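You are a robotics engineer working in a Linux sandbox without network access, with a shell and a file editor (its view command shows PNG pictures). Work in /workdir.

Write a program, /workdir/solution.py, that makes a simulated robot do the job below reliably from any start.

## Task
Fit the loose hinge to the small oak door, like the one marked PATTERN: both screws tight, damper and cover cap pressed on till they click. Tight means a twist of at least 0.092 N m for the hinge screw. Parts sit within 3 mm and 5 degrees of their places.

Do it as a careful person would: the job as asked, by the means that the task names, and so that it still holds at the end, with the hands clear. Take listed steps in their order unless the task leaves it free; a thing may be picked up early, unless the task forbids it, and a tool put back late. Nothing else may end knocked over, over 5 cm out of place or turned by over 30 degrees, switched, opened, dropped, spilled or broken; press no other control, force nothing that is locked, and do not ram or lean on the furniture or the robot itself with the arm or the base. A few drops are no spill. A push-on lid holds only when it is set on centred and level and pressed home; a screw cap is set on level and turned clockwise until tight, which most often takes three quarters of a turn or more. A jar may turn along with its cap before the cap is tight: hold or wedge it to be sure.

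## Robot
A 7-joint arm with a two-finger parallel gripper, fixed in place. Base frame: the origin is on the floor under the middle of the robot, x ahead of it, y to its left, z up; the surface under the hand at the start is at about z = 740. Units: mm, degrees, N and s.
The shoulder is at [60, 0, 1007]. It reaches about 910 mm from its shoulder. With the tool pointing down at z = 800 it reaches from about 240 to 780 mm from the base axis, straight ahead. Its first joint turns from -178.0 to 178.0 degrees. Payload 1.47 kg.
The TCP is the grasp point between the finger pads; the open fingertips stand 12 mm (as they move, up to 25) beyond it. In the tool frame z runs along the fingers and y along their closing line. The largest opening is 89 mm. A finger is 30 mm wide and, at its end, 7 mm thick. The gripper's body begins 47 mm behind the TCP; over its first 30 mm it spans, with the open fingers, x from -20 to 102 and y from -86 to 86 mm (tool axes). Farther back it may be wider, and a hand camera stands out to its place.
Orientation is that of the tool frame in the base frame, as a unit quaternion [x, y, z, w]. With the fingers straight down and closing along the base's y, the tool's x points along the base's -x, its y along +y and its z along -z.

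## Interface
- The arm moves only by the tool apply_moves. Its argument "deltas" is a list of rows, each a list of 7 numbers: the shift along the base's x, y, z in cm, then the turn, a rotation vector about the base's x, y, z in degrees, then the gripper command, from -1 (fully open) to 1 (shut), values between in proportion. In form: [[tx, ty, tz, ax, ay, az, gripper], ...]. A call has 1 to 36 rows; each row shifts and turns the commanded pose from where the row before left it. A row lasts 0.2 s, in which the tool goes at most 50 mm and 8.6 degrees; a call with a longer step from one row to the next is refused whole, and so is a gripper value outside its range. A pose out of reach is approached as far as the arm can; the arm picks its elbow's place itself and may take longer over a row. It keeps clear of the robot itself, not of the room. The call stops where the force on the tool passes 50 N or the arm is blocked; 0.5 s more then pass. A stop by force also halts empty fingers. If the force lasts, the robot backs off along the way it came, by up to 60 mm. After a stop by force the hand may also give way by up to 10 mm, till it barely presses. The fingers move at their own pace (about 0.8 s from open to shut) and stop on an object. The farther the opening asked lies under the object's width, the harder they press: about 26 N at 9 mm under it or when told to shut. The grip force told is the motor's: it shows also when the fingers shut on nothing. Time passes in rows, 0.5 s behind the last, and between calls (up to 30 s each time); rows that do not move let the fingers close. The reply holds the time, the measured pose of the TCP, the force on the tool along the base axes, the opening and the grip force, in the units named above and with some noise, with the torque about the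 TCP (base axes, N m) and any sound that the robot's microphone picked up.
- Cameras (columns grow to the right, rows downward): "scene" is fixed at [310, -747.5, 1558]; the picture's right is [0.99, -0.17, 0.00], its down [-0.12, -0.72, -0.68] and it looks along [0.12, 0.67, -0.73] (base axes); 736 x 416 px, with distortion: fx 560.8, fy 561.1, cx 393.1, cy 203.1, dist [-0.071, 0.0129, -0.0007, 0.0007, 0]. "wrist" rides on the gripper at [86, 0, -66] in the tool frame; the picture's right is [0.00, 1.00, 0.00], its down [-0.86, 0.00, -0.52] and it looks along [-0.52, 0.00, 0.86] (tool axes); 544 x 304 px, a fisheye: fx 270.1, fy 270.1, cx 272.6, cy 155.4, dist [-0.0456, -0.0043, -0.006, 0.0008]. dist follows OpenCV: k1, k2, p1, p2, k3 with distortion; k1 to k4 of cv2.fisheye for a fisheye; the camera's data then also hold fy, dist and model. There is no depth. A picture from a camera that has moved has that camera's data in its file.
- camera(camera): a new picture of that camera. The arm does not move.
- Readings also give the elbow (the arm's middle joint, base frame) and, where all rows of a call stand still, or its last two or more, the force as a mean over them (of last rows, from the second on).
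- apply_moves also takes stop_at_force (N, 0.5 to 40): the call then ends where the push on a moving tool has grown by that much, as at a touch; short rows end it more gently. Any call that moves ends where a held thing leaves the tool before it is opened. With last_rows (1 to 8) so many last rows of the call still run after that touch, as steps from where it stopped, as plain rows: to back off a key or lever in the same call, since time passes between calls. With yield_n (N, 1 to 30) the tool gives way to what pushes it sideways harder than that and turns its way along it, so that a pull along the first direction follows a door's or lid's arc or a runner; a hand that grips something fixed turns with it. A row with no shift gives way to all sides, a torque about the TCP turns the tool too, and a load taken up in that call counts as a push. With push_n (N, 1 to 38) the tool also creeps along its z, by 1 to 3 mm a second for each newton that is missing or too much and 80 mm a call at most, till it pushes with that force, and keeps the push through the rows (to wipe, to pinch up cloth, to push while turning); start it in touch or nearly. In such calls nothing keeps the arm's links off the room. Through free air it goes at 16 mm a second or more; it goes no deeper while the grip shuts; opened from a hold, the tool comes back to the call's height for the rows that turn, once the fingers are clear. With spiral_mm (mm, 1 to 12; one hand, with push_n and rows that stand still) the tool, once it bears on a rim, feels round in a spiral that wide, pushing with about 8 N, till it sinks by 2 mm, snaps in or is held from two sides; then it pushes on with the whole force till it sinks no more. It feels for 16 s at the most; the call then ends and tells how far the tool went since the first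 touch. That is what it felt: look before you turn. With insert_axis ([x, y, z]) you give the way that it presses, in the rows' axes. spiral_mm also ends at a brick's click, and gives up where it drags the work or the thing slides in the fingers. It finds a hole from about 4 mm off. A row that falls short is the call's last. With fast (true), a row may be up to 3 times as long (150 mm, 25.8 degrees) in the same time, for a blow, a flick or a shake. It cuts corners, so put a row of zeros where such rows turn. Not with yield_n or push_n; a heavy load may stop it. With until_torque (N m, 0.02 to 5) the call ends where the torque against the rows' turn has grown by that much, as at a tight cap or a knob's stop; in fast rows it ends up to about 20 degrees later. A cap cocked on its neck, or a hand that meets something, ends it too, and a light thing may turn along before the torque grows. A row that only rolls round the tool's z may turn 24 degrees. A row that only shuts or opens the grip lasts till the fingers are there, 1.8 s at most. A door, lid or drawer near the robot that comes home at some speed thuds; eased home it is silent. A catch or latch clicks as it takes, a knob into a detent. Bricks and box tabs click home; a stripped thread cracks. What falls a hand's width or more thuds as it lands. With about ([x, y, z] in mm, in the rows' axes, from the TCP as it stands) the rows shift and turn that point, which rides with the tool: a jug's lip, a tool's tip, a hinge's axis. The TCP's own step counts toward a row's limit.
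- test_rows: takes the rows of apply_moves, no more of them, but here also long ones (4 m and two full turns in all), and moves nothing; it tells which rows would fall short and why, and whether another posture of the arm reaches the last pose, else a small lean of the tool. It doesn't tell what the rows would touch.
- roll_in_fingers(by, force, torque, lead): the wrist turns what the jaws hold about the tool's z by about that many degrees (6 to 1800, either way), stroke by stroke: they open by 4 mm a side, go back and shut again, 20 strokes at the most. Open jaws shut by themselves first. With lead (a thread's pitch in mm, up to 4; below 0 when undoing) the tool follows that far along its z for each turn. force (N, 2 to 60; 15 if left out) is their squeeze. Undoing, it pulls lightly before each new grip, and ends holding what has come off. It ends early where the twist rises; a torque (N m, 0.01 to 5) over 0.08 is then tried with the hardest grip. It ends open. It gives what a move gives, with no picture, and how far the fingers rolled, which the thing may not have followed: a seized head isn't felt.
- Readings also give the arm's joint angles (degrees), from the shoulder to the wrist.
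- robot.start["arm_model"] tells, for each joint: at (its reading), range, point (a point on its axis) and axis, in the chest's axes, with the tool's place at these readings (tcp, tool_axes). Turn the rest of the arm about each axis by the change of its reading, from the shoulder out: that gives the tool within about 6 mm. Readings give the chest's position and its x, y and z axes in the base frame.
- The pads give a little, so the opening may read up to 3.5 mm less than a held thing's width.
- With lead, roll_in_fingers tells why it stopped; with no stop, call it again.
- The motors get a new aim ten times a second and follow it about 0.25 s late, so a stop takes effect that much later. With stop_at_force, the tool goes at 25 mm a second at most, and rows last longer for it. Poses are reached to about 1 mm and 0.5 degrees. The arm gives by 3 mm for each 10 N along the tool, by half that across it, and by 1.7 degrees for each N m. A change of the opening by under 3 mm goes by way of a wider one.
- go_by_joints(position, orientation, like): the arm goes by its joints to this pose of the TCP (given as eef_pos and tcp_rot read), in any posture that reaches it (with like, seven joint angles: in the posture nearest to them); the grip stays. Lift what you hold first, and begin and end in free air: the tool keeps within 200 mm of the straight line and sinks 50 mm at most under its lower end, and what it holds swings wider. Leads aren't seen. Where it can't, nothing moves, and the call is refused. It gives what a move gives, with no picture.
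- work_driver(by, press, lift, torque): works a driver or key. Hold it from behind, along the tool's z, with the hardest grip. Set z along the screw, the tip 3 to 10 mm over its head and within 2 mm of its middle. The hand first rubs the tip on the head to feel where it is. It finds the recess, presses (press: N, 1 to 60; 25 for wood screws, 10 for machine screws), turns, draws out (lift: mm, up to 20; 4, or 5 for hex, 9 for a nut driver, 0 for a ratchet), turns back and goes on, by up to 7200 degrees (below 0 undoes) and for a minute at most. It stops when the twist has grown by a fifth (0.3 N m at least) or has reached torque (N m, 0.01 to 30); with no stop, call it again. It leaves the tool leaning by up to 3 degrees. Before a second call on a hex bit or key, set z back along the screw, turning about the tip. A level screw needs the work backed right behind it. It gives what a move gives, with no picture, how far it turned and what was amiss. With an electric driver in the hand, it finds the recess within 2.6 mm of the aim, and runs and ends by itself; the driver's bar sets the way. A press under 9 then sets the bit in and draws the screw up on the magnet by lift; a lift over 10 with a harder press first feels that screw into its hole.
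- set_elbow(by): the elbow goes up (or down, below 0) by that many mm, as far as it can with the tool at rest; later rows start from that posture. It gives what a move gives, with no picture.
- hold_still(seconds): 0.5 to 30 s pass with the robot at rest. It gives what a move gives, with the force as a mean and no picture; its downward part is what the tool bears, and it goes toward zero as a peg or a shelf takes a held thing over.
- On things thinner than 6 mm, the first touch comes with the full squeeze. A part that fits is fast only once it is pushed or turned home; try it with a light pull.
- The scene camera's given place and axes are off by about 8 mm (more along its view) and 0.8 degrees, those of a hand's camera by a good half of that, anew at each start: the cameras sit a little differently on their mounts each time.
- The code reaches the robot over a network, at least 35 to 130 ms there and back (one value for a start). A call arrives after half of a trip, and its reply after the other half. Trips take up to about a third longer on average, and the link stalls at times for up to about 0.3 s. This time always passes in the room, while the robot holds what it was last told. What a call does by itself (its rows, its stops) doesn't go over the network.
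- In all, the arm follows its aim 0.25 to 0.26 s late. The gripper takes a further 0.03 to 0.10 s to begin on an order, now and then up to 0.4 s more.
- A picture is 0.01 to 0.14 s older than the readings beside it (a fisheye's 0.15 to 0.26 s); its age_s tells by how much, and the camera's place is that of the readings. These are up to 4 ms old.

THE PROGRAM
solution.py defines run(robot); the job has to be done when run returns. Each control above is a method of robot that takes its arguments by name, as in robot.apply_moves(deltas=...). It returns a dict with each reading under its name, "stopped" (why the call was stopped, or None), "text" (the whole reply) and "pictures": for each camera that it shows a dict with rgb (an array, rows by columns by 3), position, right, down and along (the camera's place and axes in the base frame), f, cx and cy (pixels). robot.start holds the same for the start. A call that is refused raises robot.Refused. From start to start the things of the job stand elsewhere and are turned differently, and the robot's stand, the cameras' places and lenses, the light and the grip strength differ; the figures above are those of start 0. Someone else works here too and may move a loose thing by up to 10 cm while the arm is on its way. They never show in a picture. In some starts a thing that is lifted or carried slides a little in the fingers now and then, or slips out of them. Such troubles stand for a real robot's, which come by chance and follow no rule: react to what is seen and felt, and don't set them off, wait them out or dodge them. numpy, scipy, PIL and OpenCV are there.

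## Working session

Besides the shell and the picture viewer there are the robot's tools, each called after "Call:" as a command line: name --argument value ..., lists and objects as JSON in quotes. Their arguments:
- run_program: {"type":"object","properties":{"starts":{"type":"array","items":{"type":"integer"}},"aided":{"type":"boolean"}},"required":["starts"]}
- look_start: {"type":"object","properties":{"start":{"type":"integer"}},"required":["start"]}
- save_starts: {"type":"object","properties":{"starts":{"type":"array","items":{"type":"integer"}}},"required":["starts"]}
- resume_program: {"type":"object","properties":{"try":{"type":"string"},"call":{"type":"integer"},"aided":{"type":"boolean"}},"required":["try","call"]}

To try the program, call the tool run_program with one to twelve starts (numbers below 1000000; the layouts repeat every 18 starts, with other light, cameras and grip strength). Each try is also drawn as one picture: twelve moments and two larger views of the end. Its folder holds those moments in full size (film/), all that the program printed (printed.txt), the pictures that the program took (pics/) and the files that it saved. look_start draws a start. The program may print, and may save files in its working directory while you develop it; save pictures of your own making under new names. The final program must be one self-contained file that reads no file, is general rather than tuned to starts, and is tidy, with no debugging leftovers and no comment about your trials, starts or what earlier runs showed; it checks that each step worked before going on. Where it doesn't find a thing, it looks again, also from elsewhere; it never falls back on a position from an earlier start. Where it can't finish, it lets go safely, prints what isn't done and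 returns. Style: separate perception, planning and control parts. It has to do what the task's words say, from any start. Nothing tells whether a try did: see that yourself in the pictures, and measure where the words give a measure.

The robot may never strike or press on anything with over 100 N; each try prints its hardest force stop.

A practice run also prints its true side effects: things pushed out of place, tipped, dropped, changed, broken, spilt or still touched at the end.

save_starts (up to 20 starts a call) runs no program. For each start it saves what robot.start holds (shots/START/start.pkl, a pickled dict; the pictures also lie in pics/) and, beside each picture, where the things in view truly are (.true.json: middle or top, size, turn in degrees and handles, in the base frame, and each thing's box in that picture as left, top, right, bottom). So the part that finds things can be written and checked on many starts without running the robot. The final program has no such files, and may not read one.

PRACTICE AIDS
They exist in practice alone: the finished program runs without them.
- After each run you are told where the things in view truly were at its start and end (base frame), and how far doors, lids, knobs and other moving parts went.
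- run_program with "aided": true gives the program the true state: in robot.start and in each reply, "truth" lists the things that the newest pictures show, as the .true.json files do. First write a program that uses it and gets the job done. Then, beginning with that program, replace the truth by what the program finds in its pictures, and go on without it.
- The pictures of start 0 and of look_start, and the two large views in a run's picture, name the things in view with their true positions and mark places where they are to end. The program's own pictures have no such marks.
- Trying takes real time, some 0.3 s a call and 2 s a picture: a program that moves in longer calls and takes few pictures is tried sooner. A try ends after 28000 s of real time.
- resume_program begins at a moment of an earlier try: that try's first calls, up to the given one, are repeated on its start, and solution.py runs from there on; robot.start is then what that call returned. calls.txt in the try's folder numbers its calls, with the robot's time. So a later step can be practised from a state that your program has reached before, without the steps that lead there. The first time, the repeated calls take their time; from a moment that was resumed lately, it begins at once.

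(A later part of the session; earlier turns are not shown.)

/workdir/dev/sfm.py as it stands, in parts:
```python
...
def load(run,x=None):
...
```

```bash
cd /workdir && cat dev/collect.py dev/sfm.py dev/coarse.py mont.py; cat runs/017_start2/printed.txt; ls runs/017_start2 runs/017_start2/pics | head -80
```

```text
import pickle
exec(open('/workdir/src/00_head.py').read());exec(open('/workdir/src/30_kin.py').read())
from base import view_pose, View as V0
from coarse import coarse
def run(robot):
    kin=Kinematics(robot.start);pics=[];truth={}
    B=coarse(V0(robot.start['pictures']['scene']),740)[0][2];az=kin.azimuth(apply(B,[30,90,0]))
    st={'g':-1.0}
    def rows(path):
        R=[];c=st['aim']
        for T in path:
            d=T[:3,3]-c[:3,3];w=rotvec(T[:3,:3]@c[:3,:3].T);n=int(max(norm(d)/45,norm(w)/8.4))+1
            R+=[[*map(float,d/n/10),*map(float,w/n),st['g']]]*n;c=T
        R+=[[0]*6+[st['g']]]*2
        for i in range(0,len(R),36):
            st['r']=r=robot.apply_moves(deltas=R[i:i+36])
            if r['stopped'] or 'out of reach' in r['text']:
                print('BAD',r['stopped'],[l for l in r['text'].split('\n') if 'reach' in l],r['joint angles']);c=pose(r['eef_pos'],Rotation.from_quat(r['tcp_rot']).as_matrix());break
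        st['aim']=c
    def go(T,h):
        a=st['aim'];u=shift(z=max(0,h-a[2,3]))@a;rows([u]+kin.sweep(u,shift(z=max(0,h-T[2,3]))@T)+[T])
    def pic(tag):
        r=robot.camera(camera='wrist');p=r['pictures']['wrist'];p['truth']=r['truth'];p['tag']=tag;p['read']={k:v for k,v in st['r'].items() if k not in('pictures','truth')};pics.append(p)
        return [t for t in r['truth'] if 'hinge' in t['name'] or 'damper' in t['name']]
    Vs=[view_pose(apply(B,t),d,az+h,tl) for t,d,h,tl in [((30,90,20),350,140,25),((30,120,20),350,70,30),((30,60,20),330,0,0),((30,60,20),350,-90,30)]]
    for x,y in [(-190,-170),(-190,90),(-190,330),(20,350),(220,320),(220,60),(120,-150)]:
        t=apply(B,[x,y,0])
        for k in range(12):
            T=view_pose(t,340 if y<0 else 300,kin.azimuth(t),5)
            if kin.reaches([T,shift(z=max(0,960-T[2,3]))@T]).all(): Vs.append(T);break
            d=unit((t-kin.shoulder)*[1,1,0]);t=t+d*(25 if norm((t-kin.shoulder)[:2])<500 else -25)
    T=Vs[0];st['r']=robot.go_by_joints(position=T[:3,3].tolist(),orientation=Rotation.from_matrix(T[:3,:3]).as_quat().tolist(),like=kin.solve([T])[0][0].tolist());st['aim']=T
    for T in Vs:
        go(T,960)
        for t in pic('survey'): truth[t['name'],tuple(t['centre']) if 'screw' in t['name'] else 0]=t
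    drv=apply(B,[36,-130,0]);st['g']=0.1
    def close(c,name,first=True):
        seen=[]
        for h,tl,d in [(0,8,190),(75,35,175),(-75,35,175),(0,31,160),(140,35,175)]:
            T=view_pose(c,d,kin.azimuth(c)+h,tl)
            if norm((c-drv)[:2])<170: T=view_pose(c,310,kin.azimuth(c)+h,tl);T=shift(z=max(0,955-T[2,3]))@T
            if not kin.reaches([T]).all(): print('unreach',name,h);continue
            if first:
                M=pose(kin.shoulder*[1,1,0]+rot(kin.azimuth(c)*Z)@[min(620,max(380,norm((c-kin.shoulder)[:2]))),0,960],hand_down(kin.azimuth(c),10))
                a=st['aim'];A=pose(kin.shoulder*[1,1,0]+rot(kin.azimuth(a[:3,3])*Z)@[min(620,max(380,norm((a[:3,3]-kin.shoulder)[:2]))),0,960],hand_down(kin.azimuth(a[:3,3]),10))
                go(A,0);go(M,0)
            go(T,0);first=False;seen=pic(name)
        return seen
    close(apply(B,[0,0,30])+B[:3,1]*55,'hole')
    for t in sorted(truth.values(),key=lambda t:['loose','hinge s','clip','hinge c'].index([k for k in ['loose','hinge s','clip','hinge c'] if t['name'].startswith(k)][0])):
        seen=close(np.array(t['centre']),t['name'])
        for s in seen:
            if s['name']==t['name'] and min(norm(np.subtract(s['centre'],o['centre'])) for o in truth.values())>8:
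                print('MOVED',s['name'],t['centre'],s['centre'],s['tilt']);truth[s['name'],'m']=s;close(np.array(s['centre']),s['name'])
    pickle.dump(pics,open('pics.pkl','wb'));print(len(pics),st['r']['joint angles'])
from base import *
import sys
def load(run,x=None):
    P=pickle.load(open(run+'/pics.pkl','rb'));V=[View(p) for p in P]
    for v,p in zip(V,P): v.truth=p.get('truth');v.read=p.get('read')
    try:
        if x is None: x=np.load(run+'/mount.npy')
        for v in V:
            if v.fish: v.T=v.T0@twist(x)
    except FileNotFoundError: pass
    return V
def tri(O,D):
    M=np.eye(3)-D[:,:,None]*D[:,None,:]
    return np.linalg.solve(M.sum(0),(M@O[:,:,None]).sum(0))[:,0]
def ortho(v,x0,x1,y0,y1,z,res,T=np.eye(4)):
    X,Y=np.meshgrid(np.arange(x0,x1,res),np.arange(y0,y1,res),indexing='ij')
    return v.sample(apply(T,np.stack([X,Y,X*0+z],-1)))
def calib(run):
    V=[v for v in load(run,np.zeros(6)) if v.fish];sift=cv2.SIFT_create(contrastThreshold=0.015,enable_precise_upscale=True);F=[]
    for v in V:
        m=np.zeros(v.rgb.shape[:2],np.uint8);cv2.circle(m,(272,155),245,255,-1);m[195:,60:200]=0;m[195:,350:490]=0
        k,d=sift.detectAndCompute(cv2.cvtColor(v.rgb,cv2.COLOR_RGB2GRAY),m)
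        ok=np.array([a.size<7 for a in k]);uv=np.array([a.pt for a in k])[ok];F.append((uv,d[ok],v.rays(uv)@v.T[:3,:3]))
    I=[];J=[];A=[];B=[];bf=cv2.BFMatcher()
    for i in range(len(V)):
        for j in range(i):
            if np.linalg.norm(V[i].T[:3,3]-V[j].T[:3,3])<40 or len(F[j][1])<3: continue
            for a,b in bf.knnMatch(F[i][1],F[j][1],k=2):
                if a.distance<0.7*b.distance: I.append(i);J.append(j);A.append(F[i][2][a.queryIdx]);B.append(F[j][2][a.trainIdx])
    I,J,A,B=map(np.array,(I,J,A,B));T0=np.array([v.T0 for v in V])
    def sc(A,x):
        if len(x)<7: return A
        th=np.arccos(A[:,2]);t2=th*(1+x[6]/100);return np.c_[A[:,:2]*(np.sin(t2)/np.sin(th))[:,None],np.cos(t2)]
    def res(x):
        T=T0@twist(x);a=np.einsum('nij,nj->ni',T[I,:3,:3],sc(A,x));b=np.einsum('nij,nj->ni',T[J,:3,:3],sc(B,x));t=T[J,:3,3]-T[I,:3,3]
        return 270*(np.cross(a,b)*t).sum(1)/np.sqrt((np.cross(t,a)**2).sum(1)+(np.cross(t,b)**2).sum(1))
    x=np.zeros(6)
    for s in (4,1,.4): x=least_squares(res,x,loss='cauchy',f_scale=s).x
    r=res(x);print(len(r),x,np.median(abs(r)),(abs(r)<1).mean())
    x7=least_squares(res,np.r_[x,0],loss='cauchy',f_scale=.4).x;print(x7,np.median(abs(res(x7))))
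    np.save(run+'/mount.npy',x)
if __name__=='__main__': calib(sys.argv[1])
def grid(im,x0,y0,res,step=20):
    im=np.ascontiguousarray(im)
    for x in np.arange(np.ceil(x0/step)*step,x0+im.shape[0]*res,step):
        r=int(round((x-x0)/res));cv2.putText(im,str(int(x)),(0,r+4),0,.35,(255,255,0),1)
        for y in np.arange(np.ceil(y0/step)*step,y0+im.shape[1]*res,step):
            c=int(round((y-y0)/res));cv2.circle(im,(c,r),1,(255,0,0),-1)
    for y in np.arange(np.ceil(y0/step)*step,y0+im.shape[1]*res,step): cv2.putText(im,str(int(y)),(int((y-y0)/res)-10,10),0,.35,(255,255,0),1)
    return im
def save(f,im): cv2.imwrite('/workdir/pics/'+f,np.ascontiguousarray(np.clip(im,0,255).astype(np.uint8)[...,::-1]) if im.ndim==3 else im)
def fmask():
    m=np.zeros((304,544),np.uint8);cv2.circle(m,(272,155),255,1,-1);m[200:,70:190]=0;m[200:,360:480]=0;m[:2]=0;m[-2:]=0;return m
from base import *
BOX=[(-86,141,-75,255,12),(-86,-64,-75,255,38),(125,141,-75,255,28),(10,90,-75,-59,30),(10,90,239,255,30),(-85,57,-155,-105,14),(15,57,-155,-105,60),(5,146,290,351,6),(35,51,290,351,22),(-22.5,125,-58,238,30)]
def coarse(v,z):
    res=6.;g=np.arange(-1100,1100,res);X,Y=np.meshgrid(g,g,indexing='ij');P=np.stack([X,Y,X*0+z+22],-1)
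    L=np.log(cv2.GaussianBlur(v.rgb.astype(np.float32),(0,0),1.2)+8)
    ch=np.dstack([L[...,1]-L[...,2],1.5*(L[...,0]-L[...,1]),np.ones(L.shape[:2],np.float32)])
    Q=apply(inv(v.T),P);o=v.sample(P,ch,1)*(Q[...,2]>0.7*np.linalg.norm(Q,axis=-1))[...,None]
    b=cv2.GaussianBlur(o,(0,0),12);f=np.clip(o[...,:2]-o[...,2:]*b[...,:2]/(b[...,2:]+1e-3),-.25,.25).astype(np.float32)
    t=np.arange(-56,57)*res;U,V=np.meshgrid(t+30,t+95,indexing='ij');tp=np.zeros(U.shape+(2,),np.float32)
    for k,(x0,x1,y0,y1,h) in enumerate(BOX): tp[(U>x0)&(U<x1)&(V>y0)&(V<y1)]=(.55,.35) if k<9 else (.35,.5)
    tp=cv2.GaussianBlur(tp,(0,0),.8);tp-=cv2.GaussianBlur(tp,(0,0),5)
    out=[]
    for a in range(0,360,4):
        r=cv2.warpAffine(tp,cv2.getRotationMatrix2D((56,56),a,1),(113,113))
        s=cv2.matchTemplate(f,r,cv2.TM_CCORR);i,j=np.unravel_index(s.argmax(),s.shape)
        out.append((s[i,j],a,pose([g[i+56],g[j+56],z],rz(a))@pose([-30,-95,0])))
    out.sort(key=lambda o:-o[0]);return out
if __name__=='__main__':
    import json
    for i in range(18):
        d=pickle.load(open(f'shots/{i}/start.pkl','rb'));o=coarse(View(d['pictures']['scene']),740)
        s2=[x[0] for x in o if abs((x[1]-o[0][1]+180)%360-180)>25][0]
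        a=round(o[0][1]/45)*45;T=pose(apply(o[0][2],[30,95,0]),rz(a))@pose([-30,-95,0])
        th={(t['name'].split()[-1],tuple(t['centre'])):t for c in('scene','wrist') for t in json.load(open(f'shots/{i}/pics/000_{c}.true.json'))['things'] if 'hinge' in t['name'] or 'damper' in t['name']}
        print(i,'%.1f %.1f'%(o[0][0],s2),o[0][1],T[:2,3].round(),'base',inv(T)[:2,3].round(),*[f"{n}{apply(inv(T),c)[:2].round().astype(int)}r{np.hypot(c[0]-60,c[1]):.0f}" for (n,c),t in th.items()])
import sys,glob,cv2,numpy as np
# usage: mont.py rundir out i0 i1 cols scale [x0 y0 x1 y1]
d,out,i0,i1,cols,sc=sys.argv[1:7]
fs=sorted(glob.glob(d+'/pics/*_wrist.png'),key=lambda f:int(f.split('/')[-1].split('_')[0]))[int(i0):int(i1)]
ims=[]
for k,f in enumerate(fs):
    im=cv2.imread(f)
    if len(sys.argv)>7:
        x0,y0,x1,y1=map(int,sys.argv[7:11]); im=im[y0:y1,x0:x1]
    im=cv2.resize(im,None,fx=float(sc),fy=float(sc),interpolation=cv2.INTER_CUBIC)
    im=(255*(im/255.)**0.75).astype(np.uint8)
    cv2.putText(im,f"{k+int(i0)}:"+f.split('/')[-1].split('_')[0],(3,14),0,0.5,(0,255,255),1)
    ims.append(im)
c=int(cols)
while len(ims)%c: ims.append(ims[0]*0)
cv2.imwrite(out,np.vstack([np.hstack(ims[i:i+c]) for i in range(0,len(ims),c)]))
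unreach loose cup hinge 75
unreach loose cup hinge -75
unreach loose cup hinge 0
unreach hinge screw 75
unreach hinge screw -75
unreach hinge screw 0
35 [10.5, 42.2, 37.9, 88.9, -32.4, 56.7, -120.3]
runs/017_start2:
calls.txt
film
film.png
pics
pics.pkl
printed.txt
solution.py

runs/017_start2/pics:
000_scene.json
000_scene.png
000_wrist.json
000_wrist.png
003_wrist.json
003_wrist.png
006_wrist.json
006_wrist.png
008_wrist.json
008_wrist.png
011_wrist.json
011_wrist.png
013_wrist.json
013_wrist.png
016_wrist.json
016_wrist.png
018_wrist.json
018_wrist.png
021_wrist.json
021_wrist.png
023_wrist.json
023_wrist.png
026_wrist.json
026_wrist.png
028_wrist.json
028_wrist.png
034_wrist.json
034_wrist.png
036_wrist.json
036_wrist.png
039_wrist.json
039_wrist.png
041_wrist.json
041_wrist.png
044_wrist.json
044_wrist.png
050_wrist.json
050_wrist.png
053_wrist.json
053_wrist.png
059_wrist.json
059_wrist.png
061_wrist.json
061_wrist.png
064_wrist.json
064_wrist.png
066_wrist.json
066_wrist.png
069_wrist.json
069_wrist.png
074_wrist.json
074_wrist.png
077_wrist.json
077_wrist.png
082_wrist.json
082_wrist.png
084_wrist.json
084_wrist.png
087_wrist.json
087_wrist.png
089_wrist.json
089_wrist.png
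092_wrist.json
092_wrist.png
097_wrist.json
097_wrist.png
099_wrist.json
099_wrist.png
102_wrist.json
102_wrist.png
```

```bash
cd /workdir && python3 mont.py runs/017_start2 pics/m.png 1 13 3 1 && python3 mont.py runs/017_start2 pics/m2.png 13 36 4 0.9 && python3 dev/coarse.py
```

```text
0 78.6 71.2 0 [ 598. -337.] base [-598.  337.] hinge[180 383]r719 screw[-156   88]r456 screw[-146   10]r510 damper[-220  133]r378 cap[-168  196]r396
1 87.6 77.4 44 [692. 234.] base [-654.  324.] hinge[ 54 323]r667 screw[-119   -9]r572 screw[-155 -161]r636 damper[-169   70]r491 cap[-92 303]r521
2 103.8 93.7 0 [592.  11.] base [-592.  -11.] hinge[ 98 356]r729 screw[-150  123]r405 screw[124 -78]r659 damper[-112  355]r557 cap[-36 380]r632
3 63.2 56.0 88 [687. 400.] base [-400.  687.] hinge[-133  252]r460 screw[-139   45]r638 screw[-206  -36]r691 damper[217 421]r650 cap[-134  121]r572
4 90.1 80.0 0 [ 616. -379.] base [-616.  379.] hinge[-47 251]r525 screw[-136   12]r558 screw[-161 -210]r709 damper[-145  -54]r597 cap[-143   73]r514
5 99.0 88.8 44 [632. 294.] base [-654.  239.] hinge[-38 316]r586 screw[-135 -222]r634 screw[-102 -193]r642 damper[-152   -9]r504 cap[-164  125]r454
6 82.5 71.3 0 [556. 251.] base [-556. -251.] hinge[-192   83]r452 screw[-150 -115]r372 screw[  54 -213]r551 damper[-81 392]r765 cap[-245  190]r507
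7 109.2 96.8 0 [ 562. -121.] base [-562.  121.] hinge[199 309]r726 screw[-131  -78]r421 damper[-113   56]r394 cap[-38 280]r490
8 91.8 81.1 88 [363. 604.] base [-604.  363.] hinge[ 42 315]r646 screw[-167   82]r490 screw[-178 -218]r673 damper[-120  153]r507 cap[-108  253]r499
9 64.4 57.4 0 [ 610. -265.] base [-610.  265.] hinge[-141  141]r427 screw[-118 -189]r627 screw[-170   69]r428 damper[-154  313]r399 cap[-58 354]r500
10 66.4 62.1 0 [ 568. -193.] base [-568.  193.] hinge[-216  142]r296 screw[-173   38]r369 screw[  69 -124]r658 damper[-151  356]r392 cap[-82 377]r464
11 84.3 74.3 0 [ 616. -277.] base [-616.  277.] hinge[ 25 330]r583 screw[ -55 -189]r684 screw[-165 -188]r608 damper[-222   77]r389 cap[-215  169]r358
12 88.2 81.2 0 [ 562. -139.] base [-562.  139.] hinge[ 61 361]r605 screw[-165  -50]r386 screw[  60 -167]r640 damper[-130  147]r372 cap[194 299]r714
13 89.1 78.1 0 [ 592. -331.] base [-592.  331.] hinge[ 39 348]r571 screw[-138 -145]r618 damper[-63 320]r469 cap[-175  182]r387
14 100.2 90.5 316 [ 246. -618.] base [-611.  263.] hinge[108 316]r677 screw[-126    3]r536 screw[-203 -119]r561 damper[-123  158]r469 cap[-217  153]r383
15 74.8 68.7 44 [ 686. -294.] base [-277.  693.] hinge[312 288]r656 screw[-151  -34]r690 screw[-170  142]r512 damper[ -7 339]r386 cap[194 231]r600
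16 81.7 76.7 0 [568. -25.] base [-568.   25.] hinge[-164  172]r374 screw[-152 -184]r413 screw[178 -37]r689 damper[-51 327]r548 cap[130 382]r731
17 97.1 85.4 0 [ 538. -175.] base [-538.  175.] hinge[256 306]r746 screw[-103 -203]r532 screw[ -76 -205]r553 damper[-73 276]r417 cap[-29 382]r494
```

View /workdir/pics/m.png

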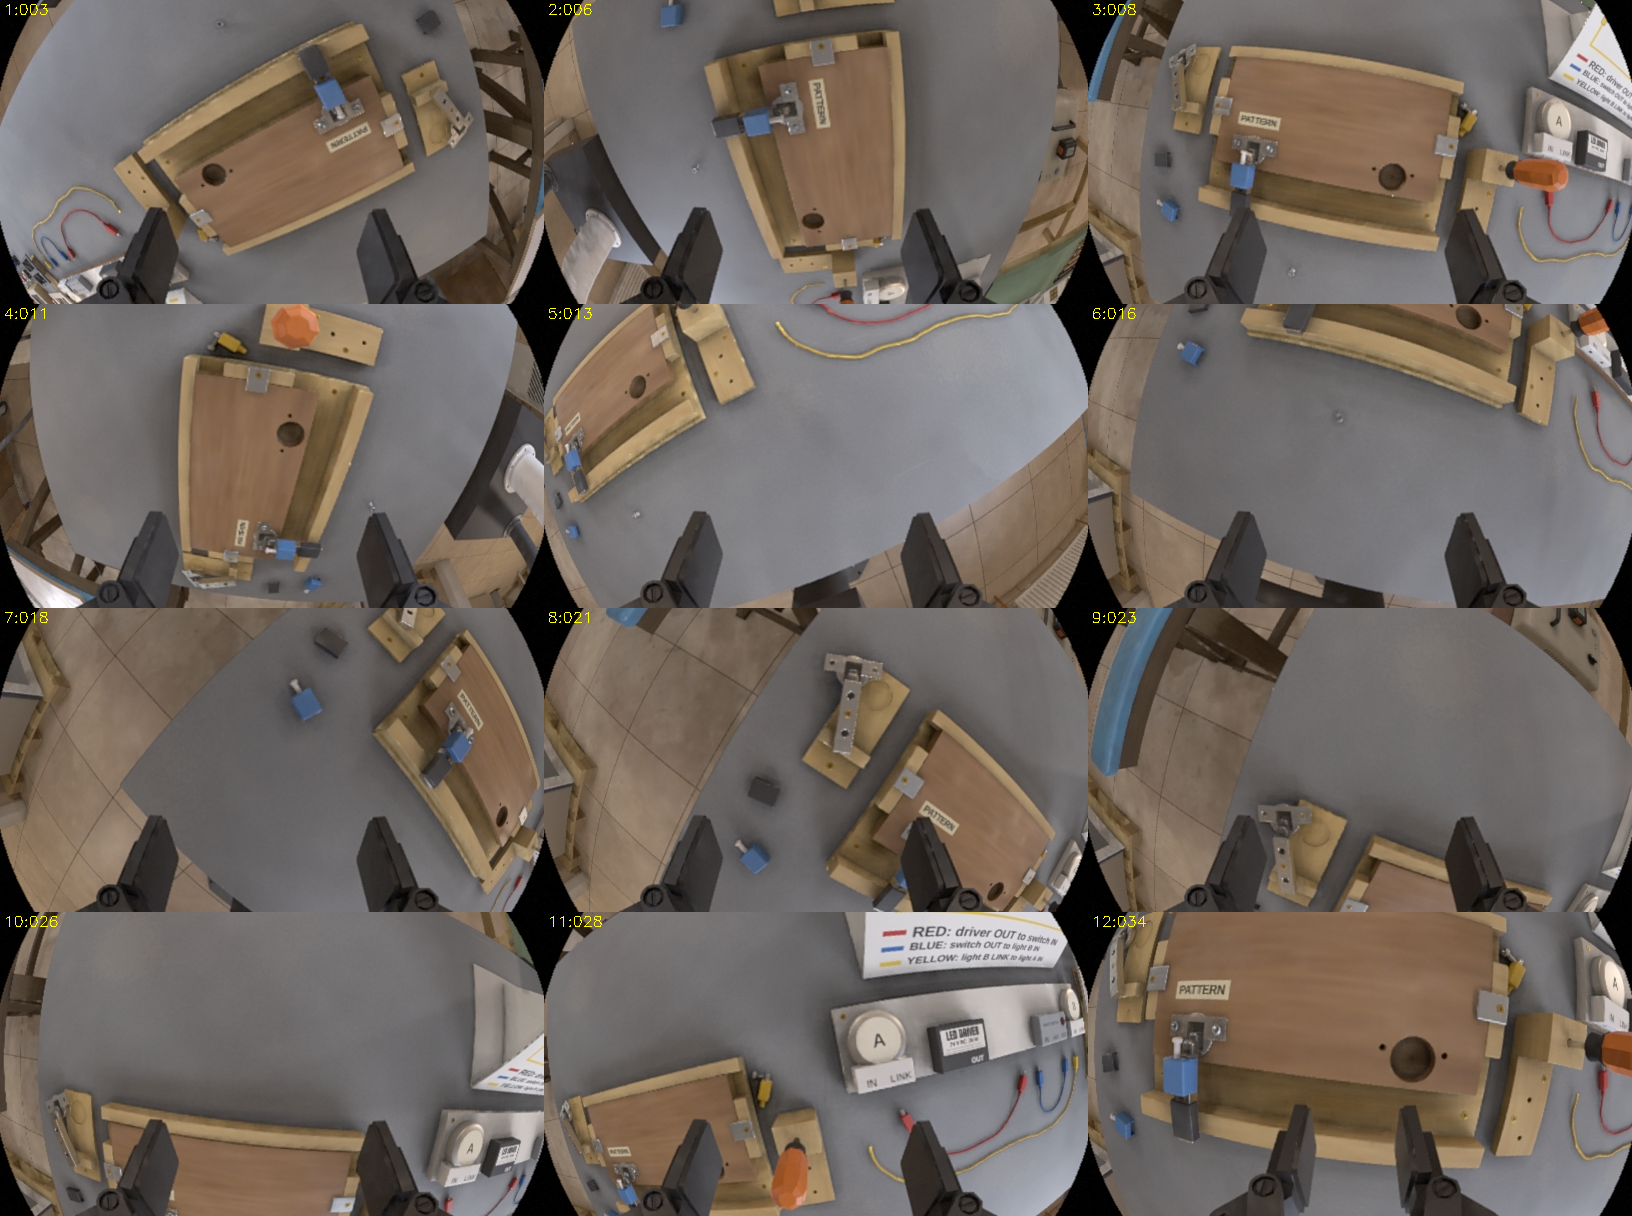

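View /workdir/pics/m2.png

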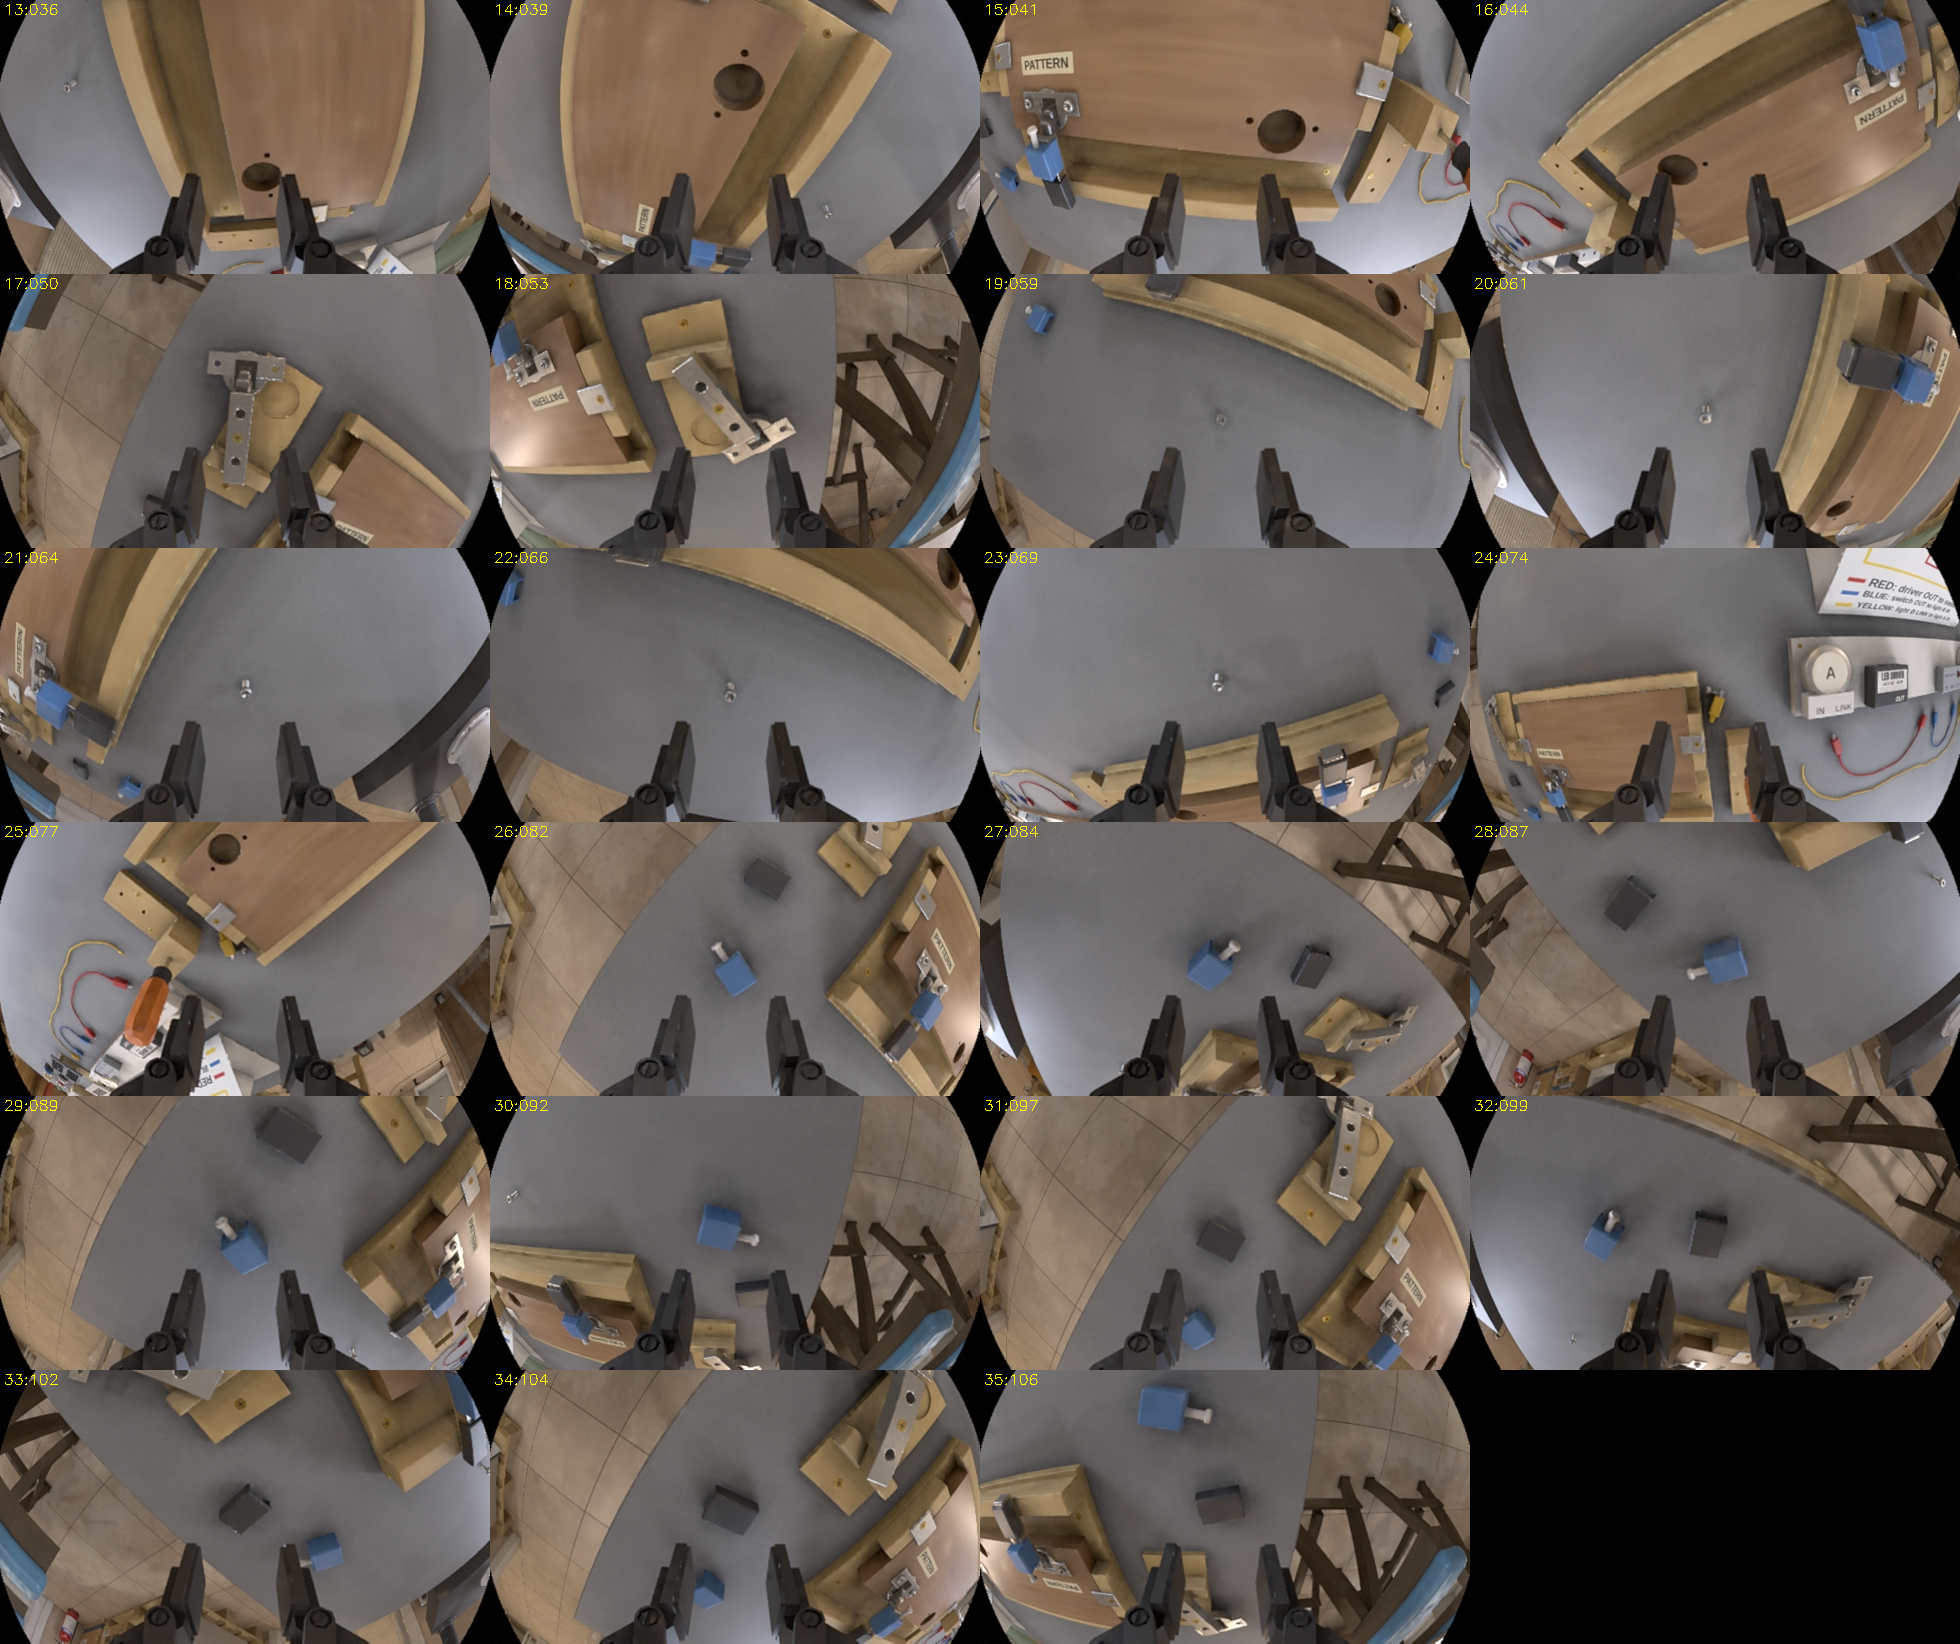

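View /workdir/start0/pics/000_scene.png

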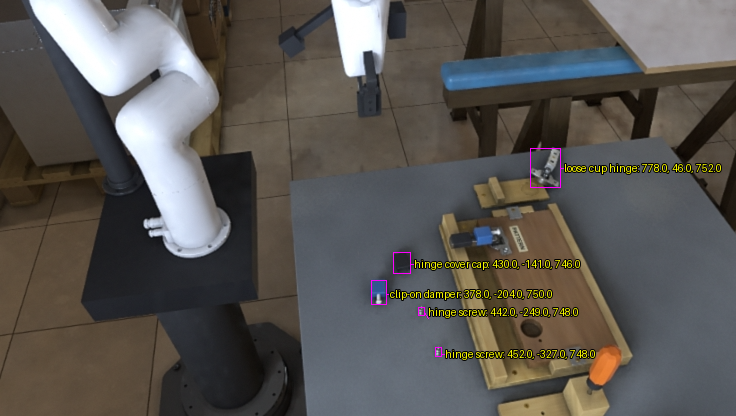

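```bash
cd /workdir && cat > t.py <<'E'
import pickle,json,numpy as np
for i in range(18):
    d=pickle.load(open(f'shots/{i}/start.pkl','rb'))
    th={(t['name'],tuple(t['centre'])):t for c in('scene','wrist') for t in json.load(open(f'shots/{i}/pics/000_{c}.true.json'))['things']}
    print(i,d['chest position'],d['arm_model']['point'][0],d['chest axes'][0],[(n,c,round(np.hypot(c[0]-60,c[1]))) for (n,c) in th if not('hinge' in n or 'damper' in n)])
print(list(th.values())[0])
E
python3 t.py; python3 -c "
import cv2,numpy as np
cv2.imwrite('pics/m.png',np.vstack([np.hstack([cv2.imread(f'shots/{i}/pics/000_scene.png') for i in r]) for r in [(3,15),(1,8),(14,4)]]))"
```

```text
0 [-0.2, 0.0, 1007.0] [60.0, 0.0, 0.0] [1.0, 0.0, 0.0] []
1 [0.0, 0.1, 1007.0] [60.0, 0.0, 0.0] [1.0, -0.0002, 0.0] []
2 [0.1, -0.1, 1007.2] [60.0, 0.0, 0.0] [1.0, 0.0, 0.0] [('orange cross screwdriver', (639.0, -105.0, 833.0), 588), ('yellow plug', (696.0, -71.0, 746.0), 640), ('red plug', (613.0, -250.0, 746.0), 607), ('red link lead', (555.0, -362.0, 743.0), 613)]
3 [-0.0, -0.0, 1007.0] [60.0, 0.0, 0.0] [1.0, 0.0004, 0.0] []
4 [-0.1, 0.1, 1007.0] [60.0, 0.0, 0.0] [1.0, 0.0, 0.0] []
5 [-0.1, 0.1, 1007.0] [60.0, 0.0, 0.0] [1.0, -0.0002, 0.0] [('orange cross screwdriver', (738.0, 236.0, 833.0), 718)]
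6 [0.1, 0.1, 1006.9] [60.0, 0.0, 0.0] [1.0, 0.0, 0.0] [('orange cross screwdriver', (589.0, 145.0, 833.0), 549), ('red link lead', (505.0, -112.0, 743.0), 459), ('red plug', (563.0, 0.0, 746.0), 503), ('yellow plug', (562.0, 59.0, 746.0), 505)]
7 [0.1, 0.0, 1007.0] [60.0, 0.0, 0.0] [1.0, 0.0, 0.0] []
8 [0.1, 0.0, 1006.9] [60.0, 0.0, 0.0] [1.0, 0.0004, 0.0] []
9 [0.1, 0.0, 1007.0] [60.0, 0.0, 0.0] [1.0, 0.0, 0.0] [('orange cross screwdriver', (639.0, -405.0, 833.0), 707), ('yellow plug', (612.0, -491.0, 746.0), 739), ('red plug', (613.0, -550.0, 746.0), 780)]
10 [0.2, 0.2, 1007.1] [60.0, 0.0, 0.0] [1.0, 0.0, 0.0] [('orange cross screwdriver', (589.0, -305.0, 833.0), 611), ('yellow plug', (562.0, -391.0, 746.0), 636), ('red plug', (563.0, -450.0, 746.0), 675), ('red link lead', (505.0, -562.0, 743.0), 717)]
11 [0.1, 0.0, 1007.1] [60.0, 0.0, 0.0] [1.0, 0.0, 0.0] [('orange cross screwdriver', (639.0, -405.0, 833.0), 707)]
12 [0.1, 0.0, 1007.0] [60.0, 0.0, 0.0] [1.0, 0.0, 0.0] [('orange cross screwdriver', (589.0, -255.0, 833.0), 587), ('yellow plug', (562.0, -341.0, 746.0), 607), ('red plug', (563.0, -400.0, 746.0), 643)]
13 [-0.1, -0.0, 1006.9] [60.0, 0.0, 0.0] [1.0, 0.0, 0.0] [('orange cross screwdriver', (639.0, -455.0, 833.0), 736)]
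14 [-0.1, -0.0, 1006.9] [60.0, 0.0, 0.0] [1.0, 0.0004, 0.0] [('orange cross screwdriver', (166.0, -738.0, 833.0), 746)]
15 [0.2, -0.1, 1007.1] [60.0, 0.0, 0.0] [1.0, -0.0002, 0.0] []
16 [-0.2, 0.1, 1007.0] [60.0, 0.0, 0.0] [1.0, 0.0, 0.0] [('orange cross screwdriver', (589.0, -155.0, 833.0), 551), ('yellow plug', (562.0, -241.0, 746.0), 557), ('red plug', (563.0, -300.0, 746.0), 586), ('red link lead', (505.0, -412.0, 743.0), 606)]
17 [0.1, 0.0, 1007.1] [60.0, 0.0, 0.0] [1.0, 0.0, 0.0] []
{'name': 'loose cup hinge', 'centre': [794.0, 131.0, 751.0], 'size': [64.0, 107.0, 33.0], 'yaw': 122.0, 'tilt': 14, 'foot_top_z': [722.0, 780.0], 'box': [262, 238, 301, 266]}
```

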